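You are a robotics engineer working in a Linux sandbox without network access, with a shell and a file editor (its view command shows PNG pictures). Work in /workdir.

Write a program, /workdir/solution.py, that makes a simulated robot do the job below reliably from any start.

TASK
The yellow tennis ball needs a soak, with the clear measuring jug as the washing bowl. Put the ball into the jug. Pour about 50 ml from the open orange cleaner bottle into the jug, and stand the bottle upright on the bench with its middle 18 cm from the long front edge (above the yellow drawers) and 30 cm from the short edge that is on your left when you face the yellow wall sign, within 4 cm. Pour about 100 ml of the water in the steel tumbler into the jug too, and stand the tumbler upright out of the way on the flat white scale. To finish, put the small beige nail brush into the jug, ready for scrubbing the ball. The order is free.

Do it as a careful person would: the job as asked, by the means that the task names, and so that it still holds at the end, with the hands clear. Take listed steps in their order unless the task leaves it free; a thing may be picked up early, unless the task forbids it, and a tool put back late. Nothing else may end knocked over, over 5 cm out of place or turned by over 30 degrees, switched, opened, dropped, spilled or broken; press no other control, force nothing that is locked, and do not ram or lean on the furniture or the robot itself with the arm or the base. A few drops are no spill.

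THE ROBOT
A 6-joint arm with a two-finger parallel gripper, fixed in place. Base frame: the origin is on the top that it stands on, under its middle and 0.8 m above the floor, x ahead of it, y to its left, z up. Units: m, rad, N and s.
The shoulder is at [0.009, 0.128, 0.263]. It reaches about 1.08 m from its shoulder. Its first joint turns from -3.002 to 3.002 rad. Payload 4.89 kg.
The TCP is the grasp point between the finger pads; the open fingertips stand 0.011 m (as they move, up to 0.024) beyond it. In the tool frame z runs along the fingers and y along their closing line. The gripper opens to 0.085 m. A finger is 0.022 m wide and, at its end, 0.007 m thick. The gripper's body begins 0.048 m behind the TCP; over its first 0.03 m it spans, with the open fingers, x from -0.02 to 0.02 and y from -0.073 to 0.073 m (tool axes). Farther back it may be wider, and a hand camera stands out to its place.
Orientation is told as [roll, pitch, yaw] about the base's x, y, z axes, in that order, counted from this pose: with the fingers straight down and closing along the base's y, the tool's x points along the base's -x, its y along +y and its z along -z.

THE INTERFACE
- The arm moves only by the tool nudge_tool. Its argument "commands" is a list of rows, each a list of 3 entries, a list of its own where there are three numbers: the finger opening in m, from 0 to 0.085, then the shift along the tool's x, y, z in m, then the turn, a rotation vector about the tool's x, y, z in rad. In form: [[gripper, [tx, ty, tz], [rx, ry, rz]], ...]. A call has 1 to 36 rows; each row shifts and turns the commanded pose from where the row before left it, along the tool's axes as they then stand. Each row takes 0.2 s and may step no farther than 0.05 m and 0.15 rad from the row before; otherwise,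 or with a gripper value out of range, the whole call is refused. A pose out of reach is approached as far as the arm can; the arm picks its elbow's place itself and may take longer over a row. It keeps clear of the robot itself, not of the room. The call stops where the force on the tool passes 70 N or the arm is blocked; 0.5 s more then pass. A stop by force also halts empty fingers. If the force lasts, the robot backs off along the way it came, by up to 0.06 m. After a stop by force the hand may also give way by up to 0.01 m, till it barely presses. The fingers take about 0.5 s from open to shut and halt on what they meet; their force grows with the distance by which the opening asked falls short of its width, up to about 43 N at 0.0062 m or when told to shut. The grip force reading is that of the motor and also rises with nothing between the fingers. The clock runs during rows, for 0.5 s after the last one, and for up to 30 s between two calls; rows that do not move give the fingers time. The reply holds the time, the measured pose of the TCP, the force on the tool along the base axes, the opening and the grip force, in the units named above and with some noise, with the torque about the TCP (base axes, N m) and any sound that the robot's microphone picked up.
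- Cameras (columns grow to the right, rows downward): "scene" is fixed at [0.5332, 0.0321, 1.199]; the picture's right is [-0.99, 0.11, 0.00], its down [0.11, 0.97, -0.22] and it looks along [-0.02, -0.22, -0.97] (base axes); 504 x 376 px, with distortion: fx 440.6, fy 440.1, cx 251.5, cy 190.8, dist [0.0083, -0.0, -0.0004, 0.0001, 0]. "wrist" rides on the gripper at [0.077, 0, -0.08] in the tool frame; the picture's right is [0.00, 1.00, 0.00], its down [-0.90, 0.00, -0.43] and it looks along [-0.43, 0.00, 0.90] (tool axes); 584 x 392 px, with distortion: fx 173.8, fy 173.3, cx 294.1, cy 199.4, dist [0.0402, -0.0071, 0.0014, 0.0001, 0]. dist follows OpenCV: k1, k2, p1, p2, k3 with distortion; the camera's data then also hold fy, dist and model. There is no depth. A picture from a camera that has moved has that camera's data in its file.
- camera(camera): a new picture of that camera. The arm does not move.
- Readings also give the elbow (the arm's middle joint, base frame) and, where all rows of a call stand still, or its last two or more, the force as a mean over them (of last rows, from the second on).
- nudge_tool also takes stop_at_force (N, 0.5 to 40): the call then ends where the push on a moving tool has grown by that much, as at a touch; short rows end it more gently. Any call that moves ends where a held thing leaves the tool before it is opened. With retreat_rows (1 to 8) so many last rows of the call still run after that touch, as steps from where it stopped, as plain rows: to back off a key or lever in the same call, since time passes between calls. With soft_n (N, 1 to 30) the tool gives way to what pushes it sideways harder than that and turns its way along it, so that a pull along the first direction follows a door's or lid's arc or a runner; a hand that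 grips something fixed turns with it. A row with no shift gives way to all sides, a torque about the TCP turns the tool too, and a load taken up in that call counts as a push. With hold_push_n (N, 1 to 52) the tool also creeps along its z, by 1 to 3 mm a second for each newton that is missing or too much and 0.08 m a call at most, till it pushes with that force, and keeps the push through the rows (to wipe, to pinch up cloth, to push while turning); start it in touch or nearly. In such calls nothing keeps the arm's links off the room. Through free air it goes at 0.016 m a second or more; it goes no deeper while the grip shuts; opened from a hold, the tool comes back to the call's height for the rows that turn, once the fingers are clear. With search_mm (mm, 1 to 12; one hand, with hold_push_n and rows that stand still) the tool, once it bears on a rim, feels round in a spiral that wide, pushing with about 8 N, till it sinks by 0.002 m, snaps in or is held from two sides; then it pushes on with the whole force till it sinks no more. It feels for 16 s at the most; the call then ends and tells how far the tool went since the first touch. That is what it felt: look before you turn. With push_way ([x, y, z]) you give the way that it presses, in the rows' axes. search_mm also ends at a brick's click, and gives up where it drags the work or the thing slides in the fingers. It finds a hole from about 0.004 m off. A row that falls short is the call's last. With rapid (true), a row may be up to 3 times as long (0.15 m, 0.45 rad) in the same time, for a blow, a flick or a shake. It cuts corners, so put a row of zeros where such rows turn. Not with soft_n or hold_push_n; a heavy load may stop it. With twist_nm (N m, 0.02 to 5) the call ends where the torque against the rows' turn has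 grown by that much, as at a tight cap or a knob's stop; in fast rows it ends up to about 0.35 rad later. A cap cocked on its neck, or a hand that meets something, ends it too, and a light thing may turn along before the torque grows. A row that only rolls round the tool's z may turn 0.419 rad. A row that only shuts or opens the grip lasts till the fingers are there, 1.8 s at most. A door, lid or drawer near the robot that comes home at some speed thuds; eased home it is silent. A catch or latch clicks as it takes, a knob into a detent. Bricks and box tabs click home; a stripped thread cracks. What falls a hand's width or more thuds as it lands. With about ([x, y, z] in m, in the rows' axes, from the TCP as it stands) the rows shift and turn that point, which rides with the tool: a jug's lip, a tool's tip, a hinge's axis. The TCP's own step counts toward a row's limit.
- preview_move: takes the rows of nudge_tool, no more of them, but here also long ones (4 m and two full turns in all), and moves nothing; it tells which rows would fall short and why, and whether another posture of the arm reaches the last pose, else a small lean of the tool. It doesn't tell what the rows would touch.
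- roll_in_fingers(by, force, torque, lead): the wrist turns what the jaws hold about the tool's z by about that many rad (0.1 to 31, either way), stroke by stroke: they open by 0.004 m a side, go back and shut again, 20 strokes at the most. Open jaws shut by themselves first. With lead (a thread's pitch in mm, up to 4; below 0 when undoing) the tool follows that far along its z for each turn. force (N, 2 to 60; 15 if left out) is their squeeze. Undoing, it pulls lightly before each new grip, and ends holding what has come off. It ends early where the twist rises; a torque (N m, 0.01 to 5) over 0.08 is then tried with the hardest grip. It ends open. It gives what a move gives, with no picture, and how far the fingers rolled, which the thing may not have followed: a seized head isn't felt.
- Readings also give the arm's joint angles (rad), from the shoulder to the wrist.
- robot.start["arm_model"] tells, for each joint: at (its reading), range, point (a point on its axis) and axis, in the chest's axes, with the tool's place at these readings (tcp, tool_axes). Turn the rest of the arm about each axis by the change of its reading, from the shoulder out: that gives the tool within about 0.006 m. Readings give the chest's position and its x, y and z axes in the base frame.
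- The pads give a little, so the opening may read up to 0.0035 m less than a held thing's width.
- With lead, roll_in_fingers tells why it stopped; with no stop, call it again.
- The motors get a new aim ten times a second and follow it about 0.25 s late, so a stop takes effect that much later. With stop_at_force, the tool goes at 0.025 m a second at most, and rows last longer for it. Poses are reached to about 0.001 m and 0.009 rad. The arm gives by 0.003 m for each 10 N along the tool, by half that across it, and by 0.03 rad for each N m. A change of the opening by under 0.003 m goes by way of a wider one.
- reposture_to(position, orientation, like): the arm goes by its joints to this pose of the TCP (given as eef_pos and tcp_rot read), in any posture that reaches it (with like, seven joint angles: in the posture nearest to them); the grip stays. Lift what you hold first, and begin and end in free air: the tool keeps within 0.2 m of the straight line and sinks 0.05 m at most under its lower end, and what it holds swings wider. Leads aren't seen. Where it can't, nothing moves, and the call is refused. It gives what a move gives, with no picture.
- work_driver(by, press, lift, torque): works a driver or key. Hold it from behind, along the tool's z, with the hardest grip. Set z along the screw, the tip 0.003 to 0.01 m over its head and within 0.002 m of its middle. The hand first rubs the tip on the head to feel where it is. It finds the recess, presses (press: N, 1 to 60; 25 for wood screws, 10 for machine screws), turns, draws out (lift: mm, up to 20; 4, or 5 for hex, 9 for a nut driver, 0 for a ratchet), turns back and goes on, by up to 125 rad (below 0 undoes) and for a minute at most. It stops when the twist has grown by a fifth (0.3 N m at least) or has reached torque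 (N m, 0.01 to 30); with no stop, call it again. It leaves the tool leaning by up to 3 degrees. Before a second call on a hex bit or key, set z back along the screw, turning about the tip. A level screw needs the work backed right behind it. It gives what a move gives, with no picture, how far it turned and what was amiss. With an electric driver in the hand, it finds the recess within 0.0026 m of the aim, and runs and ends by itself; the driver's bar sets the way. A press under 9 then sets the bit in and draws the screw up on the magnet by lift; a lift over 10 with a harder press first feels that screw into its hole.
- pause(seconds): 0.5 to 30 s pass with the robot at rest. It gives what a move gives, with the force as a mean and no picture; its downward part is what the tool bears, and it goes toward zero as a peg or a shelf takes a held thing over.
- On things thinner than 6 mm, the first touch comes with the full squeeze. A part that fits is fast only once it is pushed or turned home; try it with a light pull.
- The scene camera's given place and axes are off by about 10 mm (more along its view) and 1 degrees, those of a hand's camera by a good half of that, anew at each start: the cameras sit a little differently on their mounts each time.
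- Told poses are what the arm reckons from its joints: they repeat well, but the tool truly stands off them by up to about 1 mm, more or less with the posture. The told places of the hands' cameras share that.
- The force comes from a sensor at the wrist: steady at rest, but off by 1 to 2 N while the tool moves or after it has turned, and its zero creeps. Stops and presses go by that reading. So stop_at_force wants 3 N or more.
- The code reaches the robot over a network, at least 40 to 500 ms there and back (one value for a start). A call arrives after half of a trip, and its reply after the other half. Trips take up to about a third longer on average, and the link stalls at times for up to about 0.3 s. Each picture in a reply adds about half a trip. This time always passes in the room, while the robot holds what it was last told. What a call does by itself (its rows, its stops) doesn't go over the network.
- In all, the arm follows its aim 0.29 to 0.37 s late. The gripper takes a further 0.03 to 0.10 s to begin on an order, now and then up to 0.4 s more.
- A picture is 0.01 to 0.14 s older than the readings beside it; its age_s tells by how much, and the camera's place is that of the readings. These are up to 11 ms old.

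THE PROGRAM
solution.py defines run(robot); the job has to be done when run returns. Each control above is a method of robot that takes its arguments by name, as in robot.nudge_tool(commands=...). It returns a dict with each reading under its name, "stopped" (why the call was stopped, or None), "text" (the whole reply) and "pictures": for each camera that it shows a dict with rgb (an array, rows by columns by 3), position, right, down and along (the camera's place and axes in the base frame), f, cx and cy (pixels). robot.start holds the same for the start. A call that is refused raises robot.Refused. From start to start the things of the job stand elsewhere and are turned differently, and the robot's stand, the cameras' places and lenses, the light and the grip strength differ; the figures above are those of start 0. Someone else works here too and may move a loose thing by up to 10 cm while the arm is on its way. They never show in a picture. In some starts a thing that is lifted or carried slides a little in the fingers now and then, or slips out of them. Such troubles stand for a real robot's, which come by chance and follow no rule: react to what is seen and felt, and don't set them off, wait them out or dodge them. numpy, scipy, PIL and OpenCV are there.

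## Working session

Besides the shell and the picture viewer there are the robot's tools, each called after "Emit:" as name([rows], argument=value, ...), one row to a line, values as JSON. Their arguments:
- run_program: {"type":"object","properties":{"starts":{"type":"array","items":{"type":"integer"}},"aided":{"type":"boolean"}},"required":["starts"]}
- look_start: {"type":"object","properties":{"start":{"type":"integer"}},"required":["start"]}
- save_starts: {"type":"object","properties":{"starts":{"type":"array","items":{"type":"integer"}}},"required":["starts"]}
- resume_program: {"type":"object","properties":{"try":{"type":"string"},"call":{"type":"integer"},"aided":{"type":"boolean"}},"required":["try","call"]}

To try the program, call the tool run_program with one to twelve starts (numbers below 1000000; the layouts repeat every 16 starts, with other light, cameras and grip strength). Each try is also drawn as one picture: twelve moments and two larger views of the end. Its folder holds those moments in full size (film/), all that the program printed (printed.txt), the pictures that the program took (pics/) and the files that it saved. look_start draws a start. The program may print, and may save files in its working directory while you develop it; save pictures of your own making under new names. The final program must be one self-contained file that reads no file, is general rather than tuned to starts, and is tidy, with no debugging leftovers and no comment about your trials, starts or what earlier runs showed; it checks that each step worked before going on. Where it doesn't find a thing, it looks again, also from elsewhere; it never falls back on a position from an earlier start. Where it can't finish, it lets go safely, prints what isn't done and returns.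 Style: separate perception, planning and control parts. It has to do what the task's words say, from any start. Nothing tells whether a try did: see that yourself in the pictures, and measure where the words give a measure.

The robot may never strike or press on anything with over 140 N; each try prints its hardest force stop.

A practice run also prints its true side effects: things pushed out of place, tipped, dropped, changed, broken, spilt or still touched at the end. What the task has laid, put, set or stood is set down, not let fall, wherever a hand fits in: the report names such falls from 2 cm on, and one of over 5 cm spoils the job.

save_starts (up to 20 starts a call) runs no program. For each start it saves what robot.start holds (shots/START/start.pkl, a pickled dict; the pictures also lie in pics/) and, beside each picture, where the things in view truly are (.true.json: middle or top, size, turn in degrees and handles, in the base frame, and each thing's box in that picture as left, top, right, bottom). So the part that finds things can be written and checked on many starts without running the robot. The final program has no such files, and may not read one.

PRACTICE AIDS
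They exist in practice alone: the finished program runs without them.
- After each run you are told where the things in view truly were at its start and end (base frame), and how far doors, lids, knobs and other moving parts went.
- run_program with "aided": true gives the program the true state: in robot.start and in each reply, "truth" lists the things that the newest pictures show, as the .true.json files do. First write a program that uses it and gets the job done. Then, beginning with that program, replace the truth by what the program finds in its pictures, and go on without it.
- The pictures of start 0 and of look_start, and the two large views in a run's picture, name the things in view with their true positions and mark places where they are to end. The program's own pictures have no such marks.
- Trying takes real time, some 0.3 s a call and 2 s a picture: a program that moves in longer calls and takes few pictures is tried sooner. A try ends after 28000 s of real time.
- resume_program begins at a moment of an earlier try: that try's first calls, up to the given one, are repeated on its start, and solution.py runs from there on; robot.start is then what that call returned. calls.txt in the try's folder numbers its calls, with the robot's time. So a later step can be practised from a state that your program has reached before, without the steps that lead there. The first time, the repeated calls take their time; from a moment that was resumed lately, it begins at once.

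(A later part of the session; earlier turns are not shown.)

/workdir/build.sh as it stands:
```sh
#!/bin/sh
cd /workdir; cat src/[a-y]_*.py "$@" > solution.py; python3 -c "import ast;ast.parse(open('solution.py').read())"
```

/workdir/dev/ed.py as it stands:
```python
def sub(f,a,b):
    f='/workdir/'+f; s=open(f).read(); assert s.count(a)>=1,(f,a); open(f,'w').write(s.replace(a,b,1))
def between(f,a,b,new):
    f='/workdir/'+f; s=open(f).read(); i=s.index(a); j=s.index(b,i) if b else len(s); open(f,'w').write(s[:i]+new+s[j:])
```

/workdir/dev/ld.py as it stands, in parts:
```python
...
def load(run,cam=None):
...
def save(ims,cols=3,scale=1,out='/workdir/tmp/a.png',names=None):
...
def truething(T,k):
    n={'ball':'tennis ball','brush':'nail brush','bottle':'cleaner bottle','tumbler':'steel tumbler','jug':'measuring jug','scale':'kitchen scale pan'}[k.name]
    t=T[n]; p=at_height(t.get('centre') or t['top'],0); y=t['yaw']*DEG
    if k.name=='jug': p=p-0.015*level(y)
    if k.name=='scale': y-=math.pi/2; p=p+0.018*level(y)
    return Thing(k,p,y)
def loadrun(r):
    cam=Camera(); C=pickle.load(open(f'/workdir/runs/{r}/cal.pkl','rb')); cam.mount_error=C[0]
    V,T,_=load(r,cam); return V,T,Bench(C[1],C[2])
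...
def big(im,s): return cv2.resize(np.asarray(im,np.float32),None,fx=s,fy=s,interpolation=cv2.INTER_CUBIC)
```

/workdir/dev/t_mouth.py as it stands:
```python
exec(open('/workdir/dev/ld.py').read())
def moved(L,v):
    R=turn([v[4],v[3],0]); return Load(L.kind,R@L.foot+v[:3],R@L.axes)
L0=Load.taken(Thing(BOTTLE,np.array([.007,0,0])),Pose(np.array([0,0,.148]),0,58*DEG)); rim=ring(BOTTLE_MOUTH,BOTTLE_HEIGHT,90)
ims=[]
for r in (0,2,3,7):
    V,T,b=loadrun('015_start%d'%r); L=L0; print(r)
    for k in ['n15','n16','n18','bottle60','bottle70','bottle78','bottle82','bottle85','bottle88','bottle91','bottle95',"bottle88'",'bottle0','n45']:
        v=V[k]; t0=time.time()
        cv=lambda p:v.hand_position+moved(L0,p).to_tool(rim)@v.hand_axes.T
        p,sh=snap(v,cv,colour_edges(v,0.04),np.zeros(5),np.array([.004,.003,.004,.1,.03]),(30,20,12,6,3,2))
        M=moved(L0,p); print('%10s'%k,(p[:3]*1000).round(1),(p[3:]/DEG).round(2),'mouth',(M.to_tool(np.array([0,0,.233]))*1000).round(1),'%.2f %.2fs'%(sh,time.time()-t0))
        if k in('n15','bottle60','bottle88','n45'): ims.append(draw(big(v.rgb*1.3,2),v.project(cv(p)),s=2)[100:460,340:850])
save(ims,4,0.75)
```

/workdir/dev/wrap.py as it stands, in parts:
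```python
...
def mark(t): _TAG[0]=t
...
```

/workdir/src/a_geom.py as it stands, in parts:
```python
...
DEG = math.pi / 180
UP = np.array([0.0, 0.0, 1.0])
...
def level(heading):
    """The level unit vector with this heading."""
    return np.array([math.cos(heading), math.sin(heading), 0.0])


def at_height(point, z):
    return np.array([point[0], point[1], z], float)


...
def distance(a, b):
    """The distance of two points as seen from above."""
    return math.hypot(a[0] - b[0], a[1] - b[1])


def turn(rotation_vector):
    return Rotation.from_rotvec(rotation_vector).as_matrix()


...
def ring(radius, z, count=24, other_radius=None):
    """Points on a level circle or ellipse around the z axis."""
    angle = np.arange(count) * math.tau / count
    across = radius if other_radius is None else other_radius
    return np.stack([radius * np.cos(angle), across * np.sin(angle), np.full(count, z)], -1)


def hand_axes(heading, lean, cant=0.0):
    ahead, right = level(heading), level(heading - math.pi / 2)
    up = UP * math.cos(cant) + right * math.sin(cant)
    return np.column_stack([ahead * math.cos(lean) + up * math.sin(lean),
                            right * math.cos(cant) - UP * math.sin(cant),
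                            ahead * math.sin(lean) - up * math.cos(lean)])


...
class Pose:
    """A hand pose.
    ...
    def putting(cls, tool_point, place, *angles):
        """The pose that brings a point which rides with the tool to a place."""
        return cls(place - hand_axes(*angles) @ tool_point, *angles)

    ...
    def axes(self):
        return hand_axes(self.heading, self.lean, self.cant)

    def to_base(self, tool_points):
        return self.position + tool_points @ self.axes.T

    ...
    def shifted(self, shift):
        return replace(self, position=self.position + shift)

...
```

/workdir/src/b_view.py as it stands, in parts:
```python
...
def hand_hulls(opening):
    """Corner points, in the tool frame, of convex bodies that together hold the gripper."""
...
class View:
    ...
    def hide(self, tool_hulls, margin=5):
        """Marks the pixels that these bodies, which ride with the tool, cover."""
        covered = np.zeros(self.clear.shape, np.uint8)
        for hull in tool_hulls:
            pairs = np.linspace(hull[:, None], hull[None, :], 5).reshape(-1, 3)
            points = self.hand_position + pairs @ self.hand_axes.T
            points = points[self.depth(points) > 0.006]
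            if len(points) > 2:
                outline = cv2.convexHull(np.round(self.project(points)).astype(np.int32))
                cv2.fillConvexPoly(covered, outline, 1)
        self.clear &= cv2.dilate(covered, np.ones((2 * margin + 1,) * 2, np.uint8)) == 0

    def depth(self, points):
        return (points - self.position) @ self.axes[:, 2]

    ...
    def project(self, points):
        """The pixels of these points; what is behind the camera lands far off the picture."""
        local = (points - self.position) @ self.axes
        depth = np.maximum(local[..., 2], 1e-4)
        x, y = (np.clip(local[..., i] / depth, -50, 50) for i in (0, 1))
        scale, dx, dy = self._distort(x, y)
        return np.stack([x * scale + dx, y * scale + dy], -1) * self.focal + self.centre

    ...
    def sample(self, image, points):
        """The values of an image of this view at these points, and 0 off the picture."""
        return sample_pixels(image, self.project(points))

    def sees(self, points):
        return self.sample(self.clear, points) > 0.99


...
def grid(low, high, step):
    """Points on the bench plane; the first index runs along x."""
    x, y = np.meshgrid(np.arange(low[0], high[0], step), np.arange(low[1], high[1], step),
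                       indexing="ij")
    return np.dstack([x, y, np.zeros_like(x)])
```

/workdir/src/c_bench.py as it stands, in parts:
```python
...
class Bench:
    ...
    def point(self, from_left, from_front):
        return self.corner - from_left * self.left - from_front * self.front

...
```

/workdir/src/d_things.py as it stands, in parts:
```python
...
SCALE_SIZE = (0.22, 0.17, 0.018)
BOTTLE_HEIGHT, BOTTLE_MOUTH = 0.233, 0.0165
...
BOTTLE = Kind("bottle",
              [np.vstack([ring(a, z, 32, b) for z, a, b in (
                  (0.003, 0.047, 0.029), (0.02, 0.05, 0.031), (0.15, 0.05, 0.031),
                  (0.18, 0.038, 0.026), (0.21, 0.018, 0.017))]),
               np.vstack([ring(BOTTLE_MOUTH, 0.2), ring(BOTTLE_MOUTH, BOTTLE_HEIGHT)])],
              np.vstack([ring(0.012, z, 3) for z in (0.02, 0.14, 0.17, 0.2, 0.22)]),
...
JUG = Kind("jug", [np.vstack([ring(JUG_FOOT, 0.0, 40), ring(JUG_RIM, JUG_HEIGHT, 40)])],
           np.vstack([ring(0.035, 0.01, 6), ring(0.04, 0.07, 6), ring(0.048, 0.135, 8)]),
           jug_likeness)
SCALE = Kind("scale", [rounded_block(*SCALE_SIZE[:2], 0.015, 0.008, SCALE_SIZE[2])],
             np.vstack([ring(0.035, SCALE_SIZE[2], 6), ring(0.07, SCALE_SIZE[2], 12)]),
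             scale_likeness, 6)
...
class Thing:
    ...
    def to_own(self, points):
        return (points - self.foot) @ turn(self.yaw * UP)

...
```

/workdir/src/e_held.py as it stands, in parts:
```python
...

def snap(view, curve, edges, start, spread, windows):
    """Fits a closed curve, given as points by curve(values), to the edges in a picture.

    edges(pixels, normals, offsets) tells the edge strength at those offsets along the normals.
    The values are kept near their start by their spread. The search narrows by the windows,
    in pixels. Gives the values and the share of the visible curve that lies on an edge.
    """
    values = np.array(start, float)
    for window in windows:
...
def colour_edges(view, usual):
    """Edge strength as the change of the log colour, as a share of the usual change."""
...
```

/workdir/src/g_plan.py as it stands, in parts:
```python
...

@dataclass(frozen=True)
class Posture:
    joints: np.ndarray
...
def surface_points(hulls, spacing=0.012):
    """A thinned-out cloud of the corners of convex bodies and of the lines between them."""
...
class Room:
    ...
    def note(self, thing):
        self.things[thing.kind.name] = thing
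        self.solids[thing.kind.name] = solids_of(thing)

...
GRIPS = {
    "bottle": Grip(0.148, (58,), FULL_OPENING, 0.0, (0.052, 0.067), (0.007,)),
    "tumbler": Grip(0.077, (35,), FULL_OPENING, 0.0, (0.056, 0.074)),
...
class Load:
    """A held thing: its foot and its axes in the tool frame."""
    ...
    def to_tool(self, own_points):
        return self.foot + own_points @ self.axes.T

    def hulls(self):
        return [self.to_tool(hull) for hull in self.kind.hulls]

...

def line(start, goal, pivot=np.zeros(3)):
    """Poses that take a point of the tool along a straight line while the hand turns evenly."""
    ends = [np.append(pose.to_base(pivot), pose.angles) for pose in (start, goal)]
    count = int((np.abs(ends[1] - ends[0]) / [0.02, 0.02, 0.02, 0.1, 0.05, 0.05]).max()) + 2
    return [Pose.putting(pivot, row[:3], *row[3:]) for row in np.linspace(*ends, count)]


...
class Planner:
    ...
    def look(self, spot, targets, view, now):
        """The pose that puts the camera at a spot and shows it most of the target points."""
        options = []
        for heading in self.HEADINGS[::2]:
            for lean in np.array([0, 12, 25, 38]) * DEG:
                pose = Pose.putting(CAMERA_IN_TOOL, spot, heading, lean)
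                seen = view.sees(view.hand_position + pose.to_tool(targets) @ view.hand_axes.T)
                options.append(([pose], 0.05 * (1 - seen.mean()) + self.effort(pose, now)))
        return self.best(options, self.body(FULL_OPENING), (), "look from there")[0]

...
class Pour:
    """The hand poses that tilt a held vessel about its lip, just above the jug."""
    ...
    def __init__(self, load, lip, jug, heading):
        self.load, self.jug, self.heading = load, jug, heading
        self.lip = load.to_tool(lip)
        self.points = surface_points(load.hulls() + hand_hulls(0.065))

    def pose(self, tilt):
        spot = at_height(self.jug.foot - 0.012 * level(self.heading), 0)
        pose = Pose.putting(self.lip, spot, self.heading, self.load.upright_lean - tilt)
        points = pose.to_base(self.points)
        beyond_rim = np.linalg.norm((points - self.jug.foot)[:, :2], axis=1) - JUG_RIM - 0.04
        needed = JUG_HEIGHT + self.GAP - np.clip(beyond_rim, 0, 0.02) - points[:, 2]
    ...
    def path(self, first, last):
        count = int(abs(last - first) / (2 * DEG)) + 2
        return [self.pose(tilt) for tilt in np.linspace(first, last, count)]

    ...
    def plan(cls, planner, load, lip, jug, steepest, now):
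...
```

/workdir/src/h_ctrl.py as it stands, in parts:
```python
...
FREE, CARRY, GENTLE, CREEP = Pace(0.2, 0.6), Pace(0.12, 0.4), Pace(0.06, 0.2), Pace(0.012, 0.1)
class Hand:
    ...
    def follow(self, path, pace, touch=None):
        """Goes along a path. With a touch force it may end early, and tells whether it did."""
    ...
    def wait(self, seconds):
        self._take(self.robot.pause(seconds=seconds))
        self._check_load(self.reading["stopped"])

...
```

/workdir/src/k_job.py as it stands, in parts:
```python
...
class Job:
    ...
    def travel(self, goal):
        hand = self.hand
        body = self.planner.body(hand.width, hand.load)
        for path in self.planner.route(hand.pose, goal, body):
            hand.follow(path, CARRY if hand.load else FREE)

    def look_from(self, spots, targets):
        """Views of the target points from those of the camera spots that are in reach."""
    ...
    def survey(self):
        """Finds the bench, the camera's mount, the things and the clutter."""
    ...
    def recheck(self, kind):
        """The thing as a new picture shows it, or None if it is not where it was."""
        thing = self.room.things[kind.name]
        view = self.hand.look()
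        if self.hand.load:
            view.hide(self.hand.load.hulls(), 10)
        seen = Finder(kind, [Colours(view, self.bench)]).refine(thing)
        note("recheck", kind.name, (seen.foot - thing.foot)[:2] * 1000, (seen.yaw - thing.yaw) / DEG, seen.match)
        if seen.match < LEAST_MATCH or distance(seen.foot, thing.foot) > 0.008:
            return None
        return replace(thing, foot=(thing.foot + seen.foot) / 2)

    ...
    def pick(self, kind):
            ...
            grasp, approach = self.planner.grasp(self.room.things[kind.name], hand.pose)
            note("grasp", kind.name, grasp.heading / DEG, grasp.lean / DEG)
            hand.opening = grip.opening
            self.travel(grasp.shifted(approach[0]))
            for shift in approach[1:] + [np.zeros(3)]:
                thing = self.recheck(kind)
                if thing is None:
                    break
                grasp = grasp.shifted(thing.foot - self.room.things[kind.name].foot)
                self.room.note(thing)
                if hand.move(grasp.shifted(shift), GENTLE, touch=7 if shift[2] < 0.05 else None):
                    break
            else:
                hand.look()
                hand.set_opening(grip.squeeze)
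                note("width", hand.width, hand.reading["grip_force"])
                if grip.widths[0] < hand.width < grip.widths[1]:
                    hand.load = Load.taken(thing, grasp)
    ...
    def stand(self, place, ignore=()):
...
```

View /workdir/tmp/a.png

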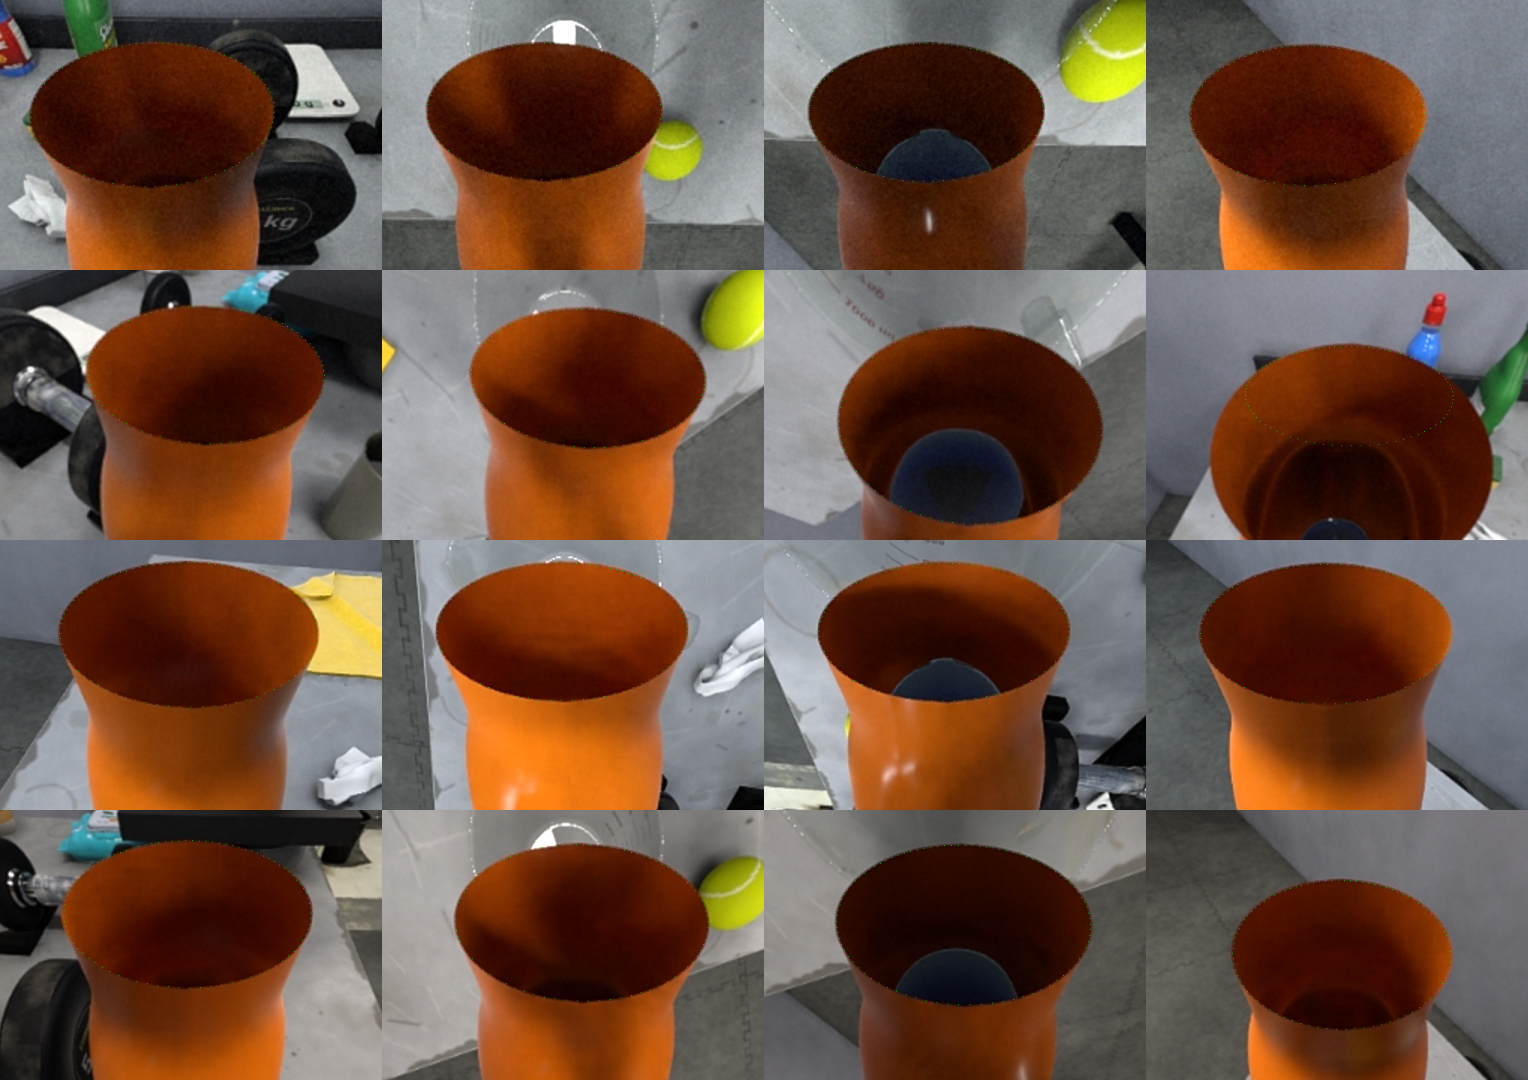

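```bash
cd /workdir && cat > /tmp/q.py <<'E'
exec(open('/workdir/dev/t_mouth.py').read().split('ims=[]')[0])
V,T,b=loadrun('015_start2')
for k in ["bottle88'","bottle85'","bottle82'","bottle70'",'bottle0','n45']:
    v=V[k]; cv=lambda p:v.hand_position+moved(L0,p).to_tool(rim)@v.hand_axes.T
    R=[snap(v,cv,colour_edges(v,0.04),np.array([0,0,0,a*DEG,0]),np.array([.004,.003,.004,.1,.03]),(30,20,12,6,3,2)) for a in (0,6,12,18,24)]
    p,sh=max(R,key=lambda r:r[1]); print(k,(p[:3]*1000).round(1),(p[3:]/DEG).round(2),round(sh,2),v.reading['moment'],v.reading['gripper_width'])
M=moved(L0,p)
own=(np.array([[.02,0,-.048],[0,0,-.048],[.02,0,-.051],[.039,0,-.066],[0.077,0,-0.08]])-M.foot)@M.axes; print(own.round(4))
for r in (0,2,3,7):
    V,T,b=loadrun('015_start%d'%r); print(r,[(k[6:],round(float(np.array(v.reading['moment'])@v.hand_axes[:,1]),2)) for k,v in V.items() if k in('n18','bottle60','bottle70','bottle78','bottle82','bottle85','bottle88','bottle91','bottle95',"bottle85'","bottle70'",'bottle0')])
E
python3 /tmp/q.py; for r in runs/011_start* runs/012*; do python3 - $r <<'E'
import sys,pickle
try:
    L=pickle.load(open(sys.argv[1]+'/log.pkl','rb')); print(sys.argv[1],max((r.get('reading') or {}).get('grip_force',0) for _,_,r in L))
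except Exception as e: print(sys.argv[1],e)
E
done; head -c 600 runs/011_start10/printed.txt
```

```text
bottle88' [1.8 0.5 2.2] [ 6.11 -0.11] 0.95 [-0.26, -0.08, -0.1] 0.0617
bottle85' [1.6 0.5 1.6] [ 6.17 -0.17] 0.95 [-0.26, -0.09, -0.07] 0.0617
bottle82' [1.5 0.6 1.9] [ 6.14 -0.04] 0.95 [-0.32, -0.06, -0.1] 0.0617
bottle70' [0.7 0.4 1.9] [ 8.36 -0.23] 0.94 [-0.24, -0.09, -0.05] 0.0617
bottle0 [-1.   0.1  0.3] [ 8.97 -0.23] 0.94 [0.05, -0.04, -0.02] 0.0617
n45 [-0.9  0.2  1.1] [ 8.96 -0.35] 0.94 [0.24, -0.13, -0.07] 0.0617
[[-3.040e-02 -1.000e-04  1.959e-01]
 [-4.350e-02 -1.000e-04  1.808e-01]
 [-3.260e-02 -1.000e-04  1.979e-01]
 [-3.150e-02 -2.000e-04  2.221e-01]
 [-1.720e-02 -2.000e-04  2.599e-01]]
0 [('', 0.03), ('60', -0.03), ('70', -0.02), ('78', 0.02), ('82', 0.05), ('85', 0.02), ('88', 0.02), ('91', -0.0), ('95', 0.06), ("85'", -0.02), ("70'", 0.04), ('0', -0.02)]
2 [('', -0.04), ('60', 0.12), ('70', 0.17), ('78', 0.18), ('82', 0.2), ('85', 0.16), ('88', 0.18), ('91', 0.16), ('95', 0.18), ("85'", 0.14), ("70'", 0.13), ('0', -0.06)]
3 [('', 0.05), ('60', 0.23), ('70', 0.29), ('78', 0.28), ('82', 0.25), ('85', 0.29), ('88', 0.23), ('91', 0.22), ('95', 0.23), ("85'", 0.16), ("70'", 0.19), ('0', -0.01)]
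7 [('', -0.05), ('60', 0.23), ('70', 0.17), ('78', 0.18), ('82', 0.08), ('85', 0.09), ('88', 0.09), ('91', -0.08), ('95', -0.08), ("85'", 0.02), ("70'", 0.17), ('0', 0.03)]
runs/011_start0 0
runs/011_start10 0
runs/011_start11 0
runs/011_start16 0
runs/011_start2 0
runs/011_start32 0
runs/012_start10 0
pre ([0.344, 0.062, 0.053], 0)
0 0.02 t 15.0 18.4 w 0.0672 21.5 z 0.2441 (array([ 0.   , -0.001, -0.023]), 0) []
1 0.02 t 24.0 27.5 w 0.0668 20.9 z 0.2451 (array([-0.   , -0.001, -0.023]), 0) []
pre ([0.344, 0.061, 0.053], 0)
2 0.01 t 43.9 49.2 w 0.0688 22.0 z 0.2459 (array([ 0.001, -0.   , -0.022]), 0) []
3 0.03 t 54.8 57.7 w 0.0684 21.9 z 0.2451 (array([ 0.   , -0.001, -0.022]), 0) []
pre ([0.345, 0.061, 0.053], 0)
4 0.02 t 74.3 77.8 w 0.0672 19.5 z 0.245 (array([-0.001, -0.   , -0.024]), 1) []
5 0.04 t 83.3 86.0 w 0.0668 18.7 z 0.245 (array([-0.001,  0.   , -0.024]), 1) []
pre ([0.344, 0.06
```

```bash
cd /workdir && python3 - <<'E'
exec(open('/workdir/dev/ed.py').read())
f='src/g_plan.py'
s=open('/workdir/'+f).read(); i=s.index('@dataclass(frozen=True)\nclass Load'); j=s.index('def line(start'); load=s[i:j]
open('/workdir/'+f,'w').write(s[:i]+s[j:])
load=load.replace('''    def hulls(self):''','''    def moved(self, change):
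        """Shifted in the fingers, then pitched and rolled about the grasp point."""
        rotation = turn([change[4], change[3], 0.0])
        return Load(self.kind, rotation @ self.foot + change[:3], rotation @ self.axes)

    def hulls(self):''')
sub('src/e_held.py','def snap(',load+'def snap(')
open('/workdir/src/e_held.py','a').write('''

def mouth_in_hand(view, load):
    """The held bottle as the rim of its mouth shows it, or None if the rim is not found."""
    rim = ring(BOTTLE_MOUTH, BOTTLE_HEIGHT, 90)
    edges = colour_edges(view, 0.04)
    spread = np.array([0.004, 0.003, 0.004, 0.1, 0.03])
    down = -0.008 * load.axes[:, 2]
    best, top = None, 0.7
    for pitch, slides in product((0, 7, -7, 14, -14), (0, 1, -1, 2)):
        guess = load.moved(np.append(slides * down, [pitch * DEG, 0]))
        change, share = snap(view, lambda c: view.from_tool(guess.moved(c).to_tool(rim)), edges,
                             np.zeros(5), spread, (24, 12, 6, 3, 2))
        if share > top:
            best, top = guess.moved(change), share
        if top > 0.88:
            break
    return best
''')
sub('src/b_view.py','''    def depth(self''','''    def from_tool(self, tool_points):
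        return self.hand_position + tool_points @ self.hand_axes.T

    def depth(self''')
sub('src/b_view.py','points = self.hand_position + pairs @ self.hand_axes.T','points = self.from_tool(pairs)')
sub(f,"view.sees(view.hand_position + pose.to_tool(targets) @ view.hand_axes.T)","view.sees(view.from_tool(pose.to_tool(targets)))")
sub(f,"(0.052, 0.067), (0.007,))","(0.052, 0.067))")
sub(f,'''        self.load, self.jug, self.heading = load, jug, heading
        self.lip = load.to_tool(lip)
        self.points = surface_points(load.hulls() + hand_hulls(0.065))

    def pose(self, tilt):
        spot = at_height(self.jug.foot - 0.012 * level(self.heading), 0)
        pose = Pose.putting(self.lip, spot, self.heading, self.load.upright_lean - tilt)
        points = pose.to_base(self.points)
''','''        self.load, self.lip, self.jug, self.heading = load, lip, jug, heading
        self.own_points = surface_points(load.kind.hulls + [lip[None]])
        self.hand_points = surface_points(hand_hulls(0.065))

    def pose(self, tilt):
        spot = at_height(self.jug.foot - 0.012 * level(self.heading), 0)
        pose = Pose.putting(self.load.to_tool(self.lip), spot, self.heading,
                            self.load.upright_lean - tilt)
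        points = pose.to_base(np.vstack([self.load.to_tool(self.own_points), self.hand_points]))
''')
sub('src/k_job.py',"return replace(thing, foot=(thing.foot + seen.foot) / 2)","return replace(seen, foot=(thing.foot + seen.foot) / 2, yaw=(thing.yaw + seen.yaw) / 2)")
sub('src/k_job.py','''                grasp = grasp.shifted(thing.foot - self.room.things[kind.name].foot)
''','''                before = self.room.things[kind.name]
                grasp = replace(grasp, position=thing.to_base(before.to_own(grasp.position)),
                                heading=grasp.heading + thing.yaw - before.yaw)
''')
E
cat > dev/x2.py <<'E'

def _exp(self):
    hand=self.hand; self.survey()
    b=self.room.things['bottle'].foot
    key=round(float(hand.reading['time']*0)+0)
    plans={0:[(94,8),(96,8),(98,8)],1:[(95,2),(97,2),(99,2)],2:[(95,8),(97,8),(99,20)],3:[(92,15),(94,15),(96,15)]}
    y=self.room.things['bottle'].yaw/DEG%180; t=self.room.things['tumbler'].foot
    k=0 if distance(t,[.375,.022])<.008 and abs(y-90)<8 else 2 if distance(t,[.344,.062])<.01 else 3 if distance(t,[.282,.054])<.01 else 1
    def track(tag):
        mark(tag); v=hand.look(); L=mouth_in_hand(v,hand.load)
        if L is None: note(tag,'NO MOUTH'); return
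        hand.load=L; note(tag,'lean %.2f'%(L.upright_lean/DEG),'true tilt %.2f'%(math.acos((v.hand_axes@L.axes)[2,2])/DEG),'grip',(-L.foot@L.axes)*1000)
    for c,(th,T) in enumerate(plans[k]):
        self.pick(BOTTLE); track(f'c{c}up')
        pour=Pour.plan(self.planner,hand.load,np.array([BOTTLE_MOUTH,0,.248]),self.room.things['jug'],102*DEG,hand.pose)
        self.travel(pour.pose(0)); now=0
        def to(t,pace=GENTLE):
            nonlocal now
            pour.load=hand.load; hand.follow([hand.pose]+pour.path(now*DEG,t*DEG)[1:],pace); now=t
        for t in (60,75,80,84,86,88): to(t); track(f'c{c}a{t}')
        to(th,CREEP); t0=hand.reading['time']; note('POUR',th,T)
        while hand.reading['time']-t0<T-1: hand.wait(1); track(f'c{c}h')
        note('held',hand.reading['time']-t0)
        for t in (88,86,84,80,60,0): to(t); track(f'c{c}b{t}')
        sc=self.room.things['scale']; self.stand(at_height(sc.foot-0.03*self.bench.front,SCALE_SIZE[2]),[SCALE])
        d=sc.foot+0.085*self.bench.front+0.018*UP
        mark(f'c{c}scale'); self.look_from([d+.3*UP+.1*self.bench.front],d+ring(.03,0,4))
        j=self.room.things['jug'].foot
        for n,(a,r,z) in enumerate(((90,.16,.24),(45,.2,.22),(135,.12,.3))):
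            mark(f'c{c}pool{n}'); self.look_from([j+r*level(a*DEG)+z*UP],j+ring(.06,0,6))
Job.run=_exp
E
./build.sh dev/x2.py dev/wrap.py
```

```text
(no output)
```

Emit:
run_program(starts=[0,10,3,5], aided=true)

```text
start 0: the program ran to its end; ended at 446 s after 219 calls; force stops 0; side effects: none; picture: runs/018_start0/film.png
truly, at the start (base frame, m): tennis ball middle [0.648, 0.029, 0.033], turned 97.0 degrees; measuring jug middle [0.77, -0.035, 0.073], turned 90.0 degrees; cleaner bottle middle [0.6, -0.08, 0.124], turned 90.0 degrees; cleaning bench top top [0.58, -0.24, 0.0], turned 90.0 degrees; steel tumbler middle [0.375, 0.022, 0.053], turned -170.0 degrees; kitchen scale pan top [0.4, -0.518, 0.018], turned -180.0 degrees; nail brush middle [0.505, -0.083, 0.017], turned 105.0 degrees
truly, at the end (base frame, m): tennis ball middle [0.648, 0.029, 0.033], turned 97.0 degrees; measuring jug middle [0.77, -0.035, 0.073], turned 90.0 degrees; cleaner bottle middle [0.4, -0.537, 0.142], turned 84.0 degrees; cleaning bench top top [0.58, -0.24, 0.0], turned 90.0 degrees; steel tumbler middle [0.375, 0.022, 0.053], turned -170.0 degrees; nail brush middle [0.505, -0.083, 0.017], turned 105.0 degrees; drawn wet wipe middle [0.743, -0.226, 0.013], its own corners [[0.76, -0.233, 0.0], [0.733, -0.197, 0.001], [0.758, -0.276, 0.002], [0.797, -0.239, 0.0]], 19% lying open; middle bench drawer middle [0.59, -0.03, -0.14], slid to 0.0 (shut 0.0, open 0.36); short five kilo dumbbell middle [0.52, -0.26, 0.073], turned -180.0 degrees
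truly, parts that move: kitchen scale tare button slides from 0 (shut) to 2 (open) mm: -0 at the start, -0 to -0 on the way, -0 at the end; bench wipes pack lid turns from 0 (shut) to 150 (open) degrees: -0 at the start, -0 to -0 on the way, -0 at the end; spray bottle trigger turns from 0 (shut) to 20 (open) degrees: -0 at the start, -0 to -0 on the way, -0 at the end; middle bench drawer slides from 0 (shut) to 360 (open) mm: 0 at the start, 0 to 0 on the way, 0 at the end; left bench drawer slides from 0 (shut) to 360 (open) mm: 0 at the start, 0 to 0 on the way, 0 at the end; dial turns from 0 (shut) to 355 (open) degrees: 0 at the start, 0 to 0 on the way, 0 at the end

start 10: the program ran to its end; ended at 499 s after 237 calls; force stops 0; side effects: none; picture: runs/018_start10/film.png
truly, at the start (base frame, m): tennis ball middle [0.601, 0.072, 0.033], turned -172.0 degrees; measuring jug middle [0.72, -0.035, 0.073], turned 90.0 degrees; cleaner bottle middle [0.55, -0.08, 0.124], turned 90.0 degrees; cleaning bench top top [0.53, -0.24, 0.0], turned 90.0 degrees; steel tumbler middle [0.344, 0.062, 0.053], turned 74.0 degrees; kitchen scale pan top [0.35, -0.518, 0.018], turned -180.0 degrees; nail brush middle [0.457, -0.098, 0.017], turned -86.0 degrees; spray bottle trigger middle [0.67, -0.483, 0.225], turned to -0.0 degrees (shut 0.0, open 20.0); short five kilo dumbbell middle [0.47, -0.26, 0.073], turned -180.0 degrees
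truly, at the end (base frame, m): tennis ball middle [0.601, 0.072, 0.033], turned -172.0 degrees; measuring jug middle [0.72, -0.035, 0.073], turned 90.0 degrees; cleaner bottle middle [0.348, -0.53, 0.142], turned 68.0 degrees; cleaning bench top top [0.53, -0.24, 0.0], turned 90.0 degrees; steel tumbler middle [0.344, 0.062, 0.053], turned 74.0 degrees; nail brush middle [0.457, -0.098, 0.017], turned -86.0 degrees; drawn wet wipe middle [0.693, -0.226, 0.013], its own corners [[0.71, -0.233, 0.0], [0.684, -0.197, 0.001], [0.708, -0.276, 0.002], [0.747, -0.239, 0.0]], 19% lying open; short five kilo dumbbell middle [0.47, -0.26, 0.073], turned -180.0 degrees
truly, parts that move: spray bottle trigger turns from 0 (shut) to 20 (open) degrees: -0 at the start, -0 to -0 on the way, -0 at the end; kitchen scale tare button slides from 0 (shut) to 2 (open) mm: -0 at the start, -0 to -0 on the way, -0 at the end; middle bench drawer slides from 0 (shut) to 360 (open) mm: 0 at the start, 0 to 0 on the way, 0 at the end; left bench drawer slides from 0 (shut) to 360 (open) mm: 0 at the start, 0 to 0 on the way, 0 at the end; dial turns from 0 (shut) to 355 (open) degrees: 0 at the start, 0 to 0 on the way, 0 at the end; bench wipes pack lid turns from 0 (shut) to 150 (open) degrees: -0 at the start, -0 to -0 on the way, -0 at the end

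start 3: the program ran to its end; ended at 442 s after 266 calls; force stops 0; side effects: none; picture: runs/018_start3/film.png
truly, at the start (base frame, m): tennis ball middle [0.524, 0.03, 0.033], turned -57.0 degrees; measuring jug middle [0.768, -0.033, 0.073], turned -94.0 degrees; cleaner bottle middle [0.611, -0.071, 0.124], turned 12.0 degrees; cleaning bench top top [0.58, -0.24, 0.0], turned 90.0 degrees; steel tumbler middle [0.282, 0.054, 0.053], turned 116.0 degrees; kitchen scale pan top [0.4, -0.518, 0.018], turned -180.0 degrees; nail brush middle [0.477, -0.103, 0.017], turned 6.0 degrees; spray bottle trigger middle [0.72, -0.483, 0.225], turned to -0.0 degrees (shut 0.0, open 20.0); short five kilo dumbbell middle [0.52, -0.26, 0.073], turned -180.0 degrees
truly, at the end (base frame, m): tennis ball middle [0.524, 0.03, 0.033], turned -57.0 degrees; measuring jug middle [0.768, -0.033, 0.073], turned -94.0 degrees; cleaner bottle middle [0.4, -0.533, 0.142], turned 69.0 degrees; cleaning bench top top [0.58, -0.24, 0.0], turned 90.0 degrees; steel tumbler middle [0.282, 0.054, 0.053], turned 116.0 degrees; nail brush middle [0.477, -0.103, 0.017], turned 6.0 degrees; middle bench drawer middle [0.59, -0.03, -0.14], slid to 0.0 (shut 0.0, open 0.36); drawn wet wipe middle [0.743, -0.226, 0.013], its own corners [[0.76, -0.233, 0.0], [0.734, -0.197, 0.001], [0.758, -0.276, 0.002], [0.797, -0.239, 0.0]], 19% lying open; short five kilo dumbbell middle [0.52, -0.26, 0.073], turned -180.0 degrees
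truly, parts that move: spray bottle trigger turns from 0 (shut) to 20 (open) degrees: -0 at the start, -0 to -0 on the way, -0 at the end; kitchen scale tare button slides from 0 (shut) to 2 (open) mm: -0 at the start, -0 to -0 on the way, -0 at the end; dial turns from 0 (shut) to 355 (open) degrees: 0 at the start, 0 to 0 on the way, 0 at the end; bench wipes pack lid turns from 0 (shut) to 150 (open) degrees: -0 at the start, -0 to -0 on the way, -0 at the end; middle bench drawer slides from 0 (shut) to 360 (open) mm: 0 at the start, 0 to 0 on the way, 0 at the end; left bench drawer slides from 0 (shut) to 360 (open) mm: 0 at the start, 0 to 0 on the way, 0 at the end

start 5: the program ran to its end; ended at 209 s after 92 calls; force stops 0; side effects: none; picture: runs/018_start5/film.png
truly, at the start (base frame, m): tennis ball middle [0.812, 0.104, 0.033], turned -92.0 degrees; measuring jug middle [0.77, -0.035, 0.073], turned 90.0 degrees; cleaner bottle middle [0.583, -0.069, 0.124], turned 118.0 degrees; cleaning bench top top [0.58, -0.24, 0.0], turned 90.0 degrees; steel tumbler middle [0.429, 0.036, 0.053], turned 85.0 degrees; kitchen scale pan top [0.4, -0.518, 0.018], turned -180.0 degrees; nail brush middle [0.276, 0.051, 0.017], turned 47.0 degrees
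truly, at the end (base frame, m): tennis ball middle [0.812, 0.104, 0.033], turned -92.0 degrees; measuring jug middle [0.77, -0.035, 0.073], turned 90.0 degrees; cleaner bottle middle [0.584, -0.071, 0.124], turned 117.0 degrees; cleaning bench top top [0.58, -0.24, 0.0], turned 90.0 degrees; steel tumbler middle [0.429, 0.036, 0.053], turned 85.0 degrees; kitchen scale pan top [0.4, -0.518, 0.018], turned -180.0 degrees; nail brush middle [0.276, 0.051, 0.017], turned 47.0 degrees; short five kilo dumbbell middle [0.52, -0.26, 0.073], turned -180.0 degrees; drawn wet wipe middle [0.743, -0.226, 0.013], its own corners [[0.76, -0.233, 0.0], [0.733, -0.197, 0.001], [0.758, -0.276, 0.002], [0.797, -0.239, 0.0]], 19% lying open
truly, parts that move: kitchen scale tare button slides from 0 (shut) to 2 (open) mm: -0 at the start, -0 to -0 on the way, -0 at the end; bench wipes pack lid turns from 0 (shut) to 150 (open) degrees: -0 at the start, -0 to -0 on the way, -0 at the end; spray bottle trigger turns from 0 (shut) to 20 (open) degrees: -0 at the start, -0 to -0 on the way, -0 at the end; middle bench drawer slides from 0 (shut) to 360 (open) mm: 0 at the start, 0 to 0 on the way, 0 at the end
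1566, in run
    try: _run(_Spy(robot))
         ~~~~^^^^^^^^^^^^^
  File "solution.py", line 1504, in run
    Job(robot).run()
    ~~~~~~~~~~~~~~^^
  File "solution.py", line 1518, in _exp
    self.pick(BOTTLE); track(f'c{c}up')
    ~~~~~~~~~^^^^^^^^
  File "solution.py", line 1436, in pick
    raise Failure(f"the {kind.name} could not be taken")
<run_path>.Failure: the bottle could not be taken
```

```bash
cd /workdir; ls -d runs/018*; grep -v "recheck\|found" runs/018_start10/notes.txt | cut -c1-110 | head -60
```

```text
runs/018_start0
runs/018_start10
runs/018_start3
runs/018_start5
 48.2 #10 grasp bottle 270 58
 75.7 #15 width 0.0612 24.1
 84.7 #19 c0up lean 58.56 true tilt 0.75 grip [ -0.1   1.  148.9]
100.3 #20 c0a60 lean 55.19 true tilt 56.39 grip [ -2.2   1.1 148.8]
104.4 #21 c0a75 lean 55.20 true tilt 74.96 grip [ -2.2   1.3 148.2]
107.2 #22 c0a80 lean 55.15 true tilt 79.96 grip [ -2.4   1.1 148.1]
109.9 #23 c0a84 lean 55.09 true tilt 83.96 grip [ -2.7   1.2 147.8]
112.3 #24 c0a86 lean 55.06 true tilt 86.17 grip [ -2.7   0.9 147.9]
114.8 #25 c0a88 lean 54.96 true tilt 87.68 grip [ -2.6   0.9 147.7]
118.5 #25 POUR 95 8
120.4 #26 c0h lean 54.82 true tilt 95.04 grip [ -2.7   0.6 147.7]
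123.8 #27 c0h lean 54.60 true tilt 94.82 grip [ -3.1   0.6 147.7]
127.2 #28 c0h lean 54.66 true tilt 94.89 grip [ -3.    0.6 147.7]
127.2 #28 held 8.7
131.1 #29 c0b88 lean 55.12 true tilt 88.29 grip [ -2.5   0.8 147.9]
133.7 #30 c0b86 lean 54.91 true tilt 85.91 grip [ -2.7   1.1 147.8]
136.2 #31 c0b84 lean 54.94 true tilt 83.93 grip [ -2.7   1.1 147.6]
138.8 #32 c0b80 lean 55.03 true tilt 80.01 grip [ -2.8   1.  148.2]
142.9 #33 c0b60 lean 54.93 true tilt 60.14 grip [ -2.2   1.2 148.6]
150.5 #34 c0b0 lean 54.79 true tilt 0.12 grip [ -0.6   0.9 149.1]
150.5 #34 stand 260
171.8 #35 touch True [-0.2 -0.1  0. ]
194.9 #40 grasp bottle 260 58
217.8 #45 width 0.0612 24.2
226.7 #49 c1up lean 58.04 true tilt 0.41 grip [ -0.8   1.  148.5]
247.5 #50 c1a60 lean 58.22 true tilt 60.00 grip [ -2.5   1.4 148.2]
251.1 #51 c1a75 lean 57.93 true tilt 74.95 grip [ -2.9   1.2 147.8]
253.9 #52 c1a80 lean 57.90 true tilt 79.61 grip [ -2.8   1.1 147.9]
256.6 #53 c1a84 lean 57.89 true tilt 84.31 grip [ -2.8   1.3 147.8]
259.0 #54 c1a86 lean 57.90 true tilt 85.80 grip [ -2.8   1.1 147.5]
261.5 #55 c1a88 lean 57.93 true tilt 88.13 grip [ -2.9   1.1 147.6]
265.4 #55 POUR 97 8
267.3 #56 c1h lean 58.15 true tilt 97.17 grip [ -2.5   1.2 147.1]
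269.8 #57 c1h lean 58.12 true tilt 97.13 grip [ -2.7   1.2 147.1]
272.2 #58 c1h lean 58.13 true tilt 97.15 grip [ -2.6   1.1 147.1]
274.7 #59 c1h lean 58.14 true tilt 97.15 grip [ -2.6   1.2 147.1]
274.7 #59 held 9.3
278.0 #60 c1b88 lean 57.97 true tilt 87.76 grip [ -3.1   1.2 147.3]
280.4 #61 c1b86 lean 57.81 true tilt 86.00 grip [ -2.9   1.1 147.8]
282.9 #62 c1b84 lean 57.81 true tilt 83.94 grip [ -3.1   1.2 147.7]
285.6 #63 c1b80 lean 57.83 true tilt 80.01 grip [ -2.8   0.9 147.5]
289.7 #64 c1b60 lean 57.91 true tilt 60.20 grip [ -2.3   1.2 148.3]
297.3 #65 c1b0 lean 57.83 true tilt 0.43 grip [ -0.5   1.5 148.8]
297.3 #65 stand 250
318.7 #66 touch True [0.1 0.2 0.2]
341.9 #71 grasp bottle 250 58
364.3 #76 width 0.0612 25
373.2 #80 c2up lean 58.21 true tilt 0.21 grip [ -0.3   0.9 148.4]
393.6 #81 c2a60 lean 58.19 true tilt 59.91 grip [ -2.7   1.6 147.9]
397.2 #82 c2a75 lean 58.19 true tilt 74.98 grip [ -2.9   1.3 147.7]
400.1 #83 c2a80 lean 58.15 true tilt 79.92 grip [ -3.1   1.4 147. ]
402.7 #84 c2a84 lean 58.16 true tilt 84.17 grip [ -3.4   1.3 147.5]
405.2 #85 c2a86 lean 58.16 true tilt 85.84 grip [ -3.3   1.3 147.3]
407.7 #86 c2a88 lean 58.12 true tilt 88.08 grip [ -3.4   1.3 147.2]
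411.9 #86 POUR 99 20
413.8 #87 c2h lean 58.38 true tilt 99.35 grip [ -2.7   1.3 147. ]
416.3 #88 c2h lean 58.35 true tilt 99.31 grip [ -2.8   1.4 147. ]
418.8 #89 c2h lean 58.28 true tilt 99.24 grip [ -3.    1.4 147. ]
421.2 #90 c2h lean 58.29 true tilt 99.26 grip [ -2.9   1.4 147. ]
423.7 #91 c2h lean 58.31 true tilt 99.28 grip [ -2.9   1.4 147. ]
```

```bash
cd /workdir && grep -v "found" runs/018_start5/notes.txt | cut -c1-110 | head -14; for r in 0 3; do grep -h "up lean\|a60\|a88\|b0 \|held\|width\|MOUTH" runs/018_start$r/notes.txt | cut -c1-90; done; python3 - <<'E'
exec(open('/workdir/dev/ld.py').read())
ims=[];n=[]
for r in (0,10,3):
    V,T,b=loadrun('018_start%d'%r); t=T['kitchen scale pan']['top']; d=np.array([t[0]+.008,t[1]+.104,0.018])
    for c in range(3):
        v=V['c%dscale'%c]; g=grid((-.05,-.025),(.05,.025),.0004)[::-1].swapaxes(0,1)+d
        ims.append(v.sample(v.rgb,g)); n.append('%d c%d'%(r,c))
        for k in range(3):
            v=V.get('c%dpool%d'%(c,k))
            if v is None: ims.append(np.zeros((9,9,3))); n.append(''); continue
            p=v.project(truething(T,JUG).foot).astype(int); ims.append(big(np.pad(v.rgb,((60,60),(60,60),(0,0)))[p[1]+60-42:p[1]+60+42,p[0]:p[0]+120],1.5)); n.append('')
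save(ims,4,1,names=n)
E
```

```text
 44.5 #10 grasp bottle 297 58
 55.3 #11 recheck bottle [-1.1  0.5] 1.76 0.429
 58.8 #12 recheck bottle [-0.4  0.5] 3.24 0.397
 62.3 #13 recheck bottle [-0.3  0. ] 1.86 0.381
 66.2 #14 recheck bottle [-0.1 -0.3] -6.97 0.316
 89.9 #18 grasp bottle 299 58
 94.7 #19 recheck bottle [0.1 0.9] -4.07 0.474
 98.2 #20 recheck bottle [-0.4  0.7] 0.759 0.417
101.7 #21 recheck bottle [-0.1  0.7] 2.66 0.363
105.6 #22 recheck bottle [-0.4 -0.4] -5.25 0.318
129.2 #26 grasp bottle 300 58
134.1 #27 recheck bottle [0.  0.9] -1.27 0.461
137.6 #28 recheck bottle [-0.5 -0. ] -4.65 0.433
141.0 #29 recheck bottle [0.2 0.8] 3.02 0.368
 66.6 #15 width 0.0611 42.5
 75.0 #19 c0up lean 57.88 true tilt 0.41 grip [ -1.9   1.1 150.8]
 89.9 #20 c0a60 lean 57.93 true tilt 59.94 grip [ -2.8   1.3 149. ]
103.2 #25 c0a88 lean 53.45 true tilt 87.88 grip [ -3.8   1.  147.5]
114.6 #28 held 8.1
139.7 #34 c0b0 lean 53.62 true tilt 0.06 grip [ -2.8   1.2 149.4]
200.4 #45 width 0.0611 42.8
208.7 #49 c1up lean 57.85 true tilt 0.32 grip [ -2.    0.6 150.8]
224.6 #50 c1a60 lean 58.01 true tilt 59.73 grip [ -2.9   0.9 149.3]
237.3 #55 c1a88 lean 57.84 true tilt 88.15 grip [ -2.9   1.1 148.2]
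249.3 #59 held 8.4
270.1 #65 c1b0 lean 57.91 true tilt 0.39 grip [ -1.4   1.1 150.7]
333.0 #76 width 0.0611 42.6
341.4 #80 c2up lean 57.20 true tilt 1.19 grip [  0.7   0.3 157.4]
359.4 #81 c2a60 lean 57.24 true tilt 59.93 grip [ -0.    0.8 156.1]
372.4 #86 c2a88 lean 56.54 true tilt 88.05 grip [ -0.9   0.8 155.3]
383.7 #89 held 7.5
404.8 #95 c2b0 lean 56.87 true tilt 0.30 grip [  0.8   0.9 157.4]
 65.8 #15 width 0.0612 40.7
 73.3 #19 c0up lean 58.04 true tilt 0.35 grip [ -1.3   0.7 148.4]
 83.9 #20 c0a60 lean 57.99 true tilt 60.00 grip [ -2.3   0.8 147.6]
 94.4 #25 c0a88 lean 58.06 true tilt 88.14 grip [ -2.4   0.9 146.9]
112.2 #34 held 15.5
129.9 #40 c0b0 lean 57.82 true tilt 0.32 grip [ -0.9   0.9 148.5]
188.9 #51 width 0.0612 40
196.3 #55 c1up lean 58.42 true tilt 0.39 grip [  0.2   0.6 149.5]
214.5 #56 c1a60 lean 58.32 true tilt 59.81 grip [ -1.7   0.9 148.4]
225.0 #61 c1a88 lean 58.33 true tilt 88.01 grip [ -2.1   0.8 147.7]
243.2 #70 held 15.5
261.1 #76 c1b0 lean 58.14 true tilt 0.29 grip [ -0.2   0.7 149.4]
323.4 #87 width 0.0612 40.8
330.9 #91 c2up lean 58.14 true tilt 0.27 grip [ -0.2   0.6 149.1]
349.1 #92 c2a60 lean 58.15 true tilt 59.35 grip [ -2.    0.8 148.4]
359.9 #97 c2a88 lean 58.03 true tilt 87.93 grip [ -2.4   0.7 147.4]
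378.5 #106 held 15.5
396.6 #112 c2b0 lean 57.94 true tilt 0.27 grip [ -0.3   1.  149. ]
```

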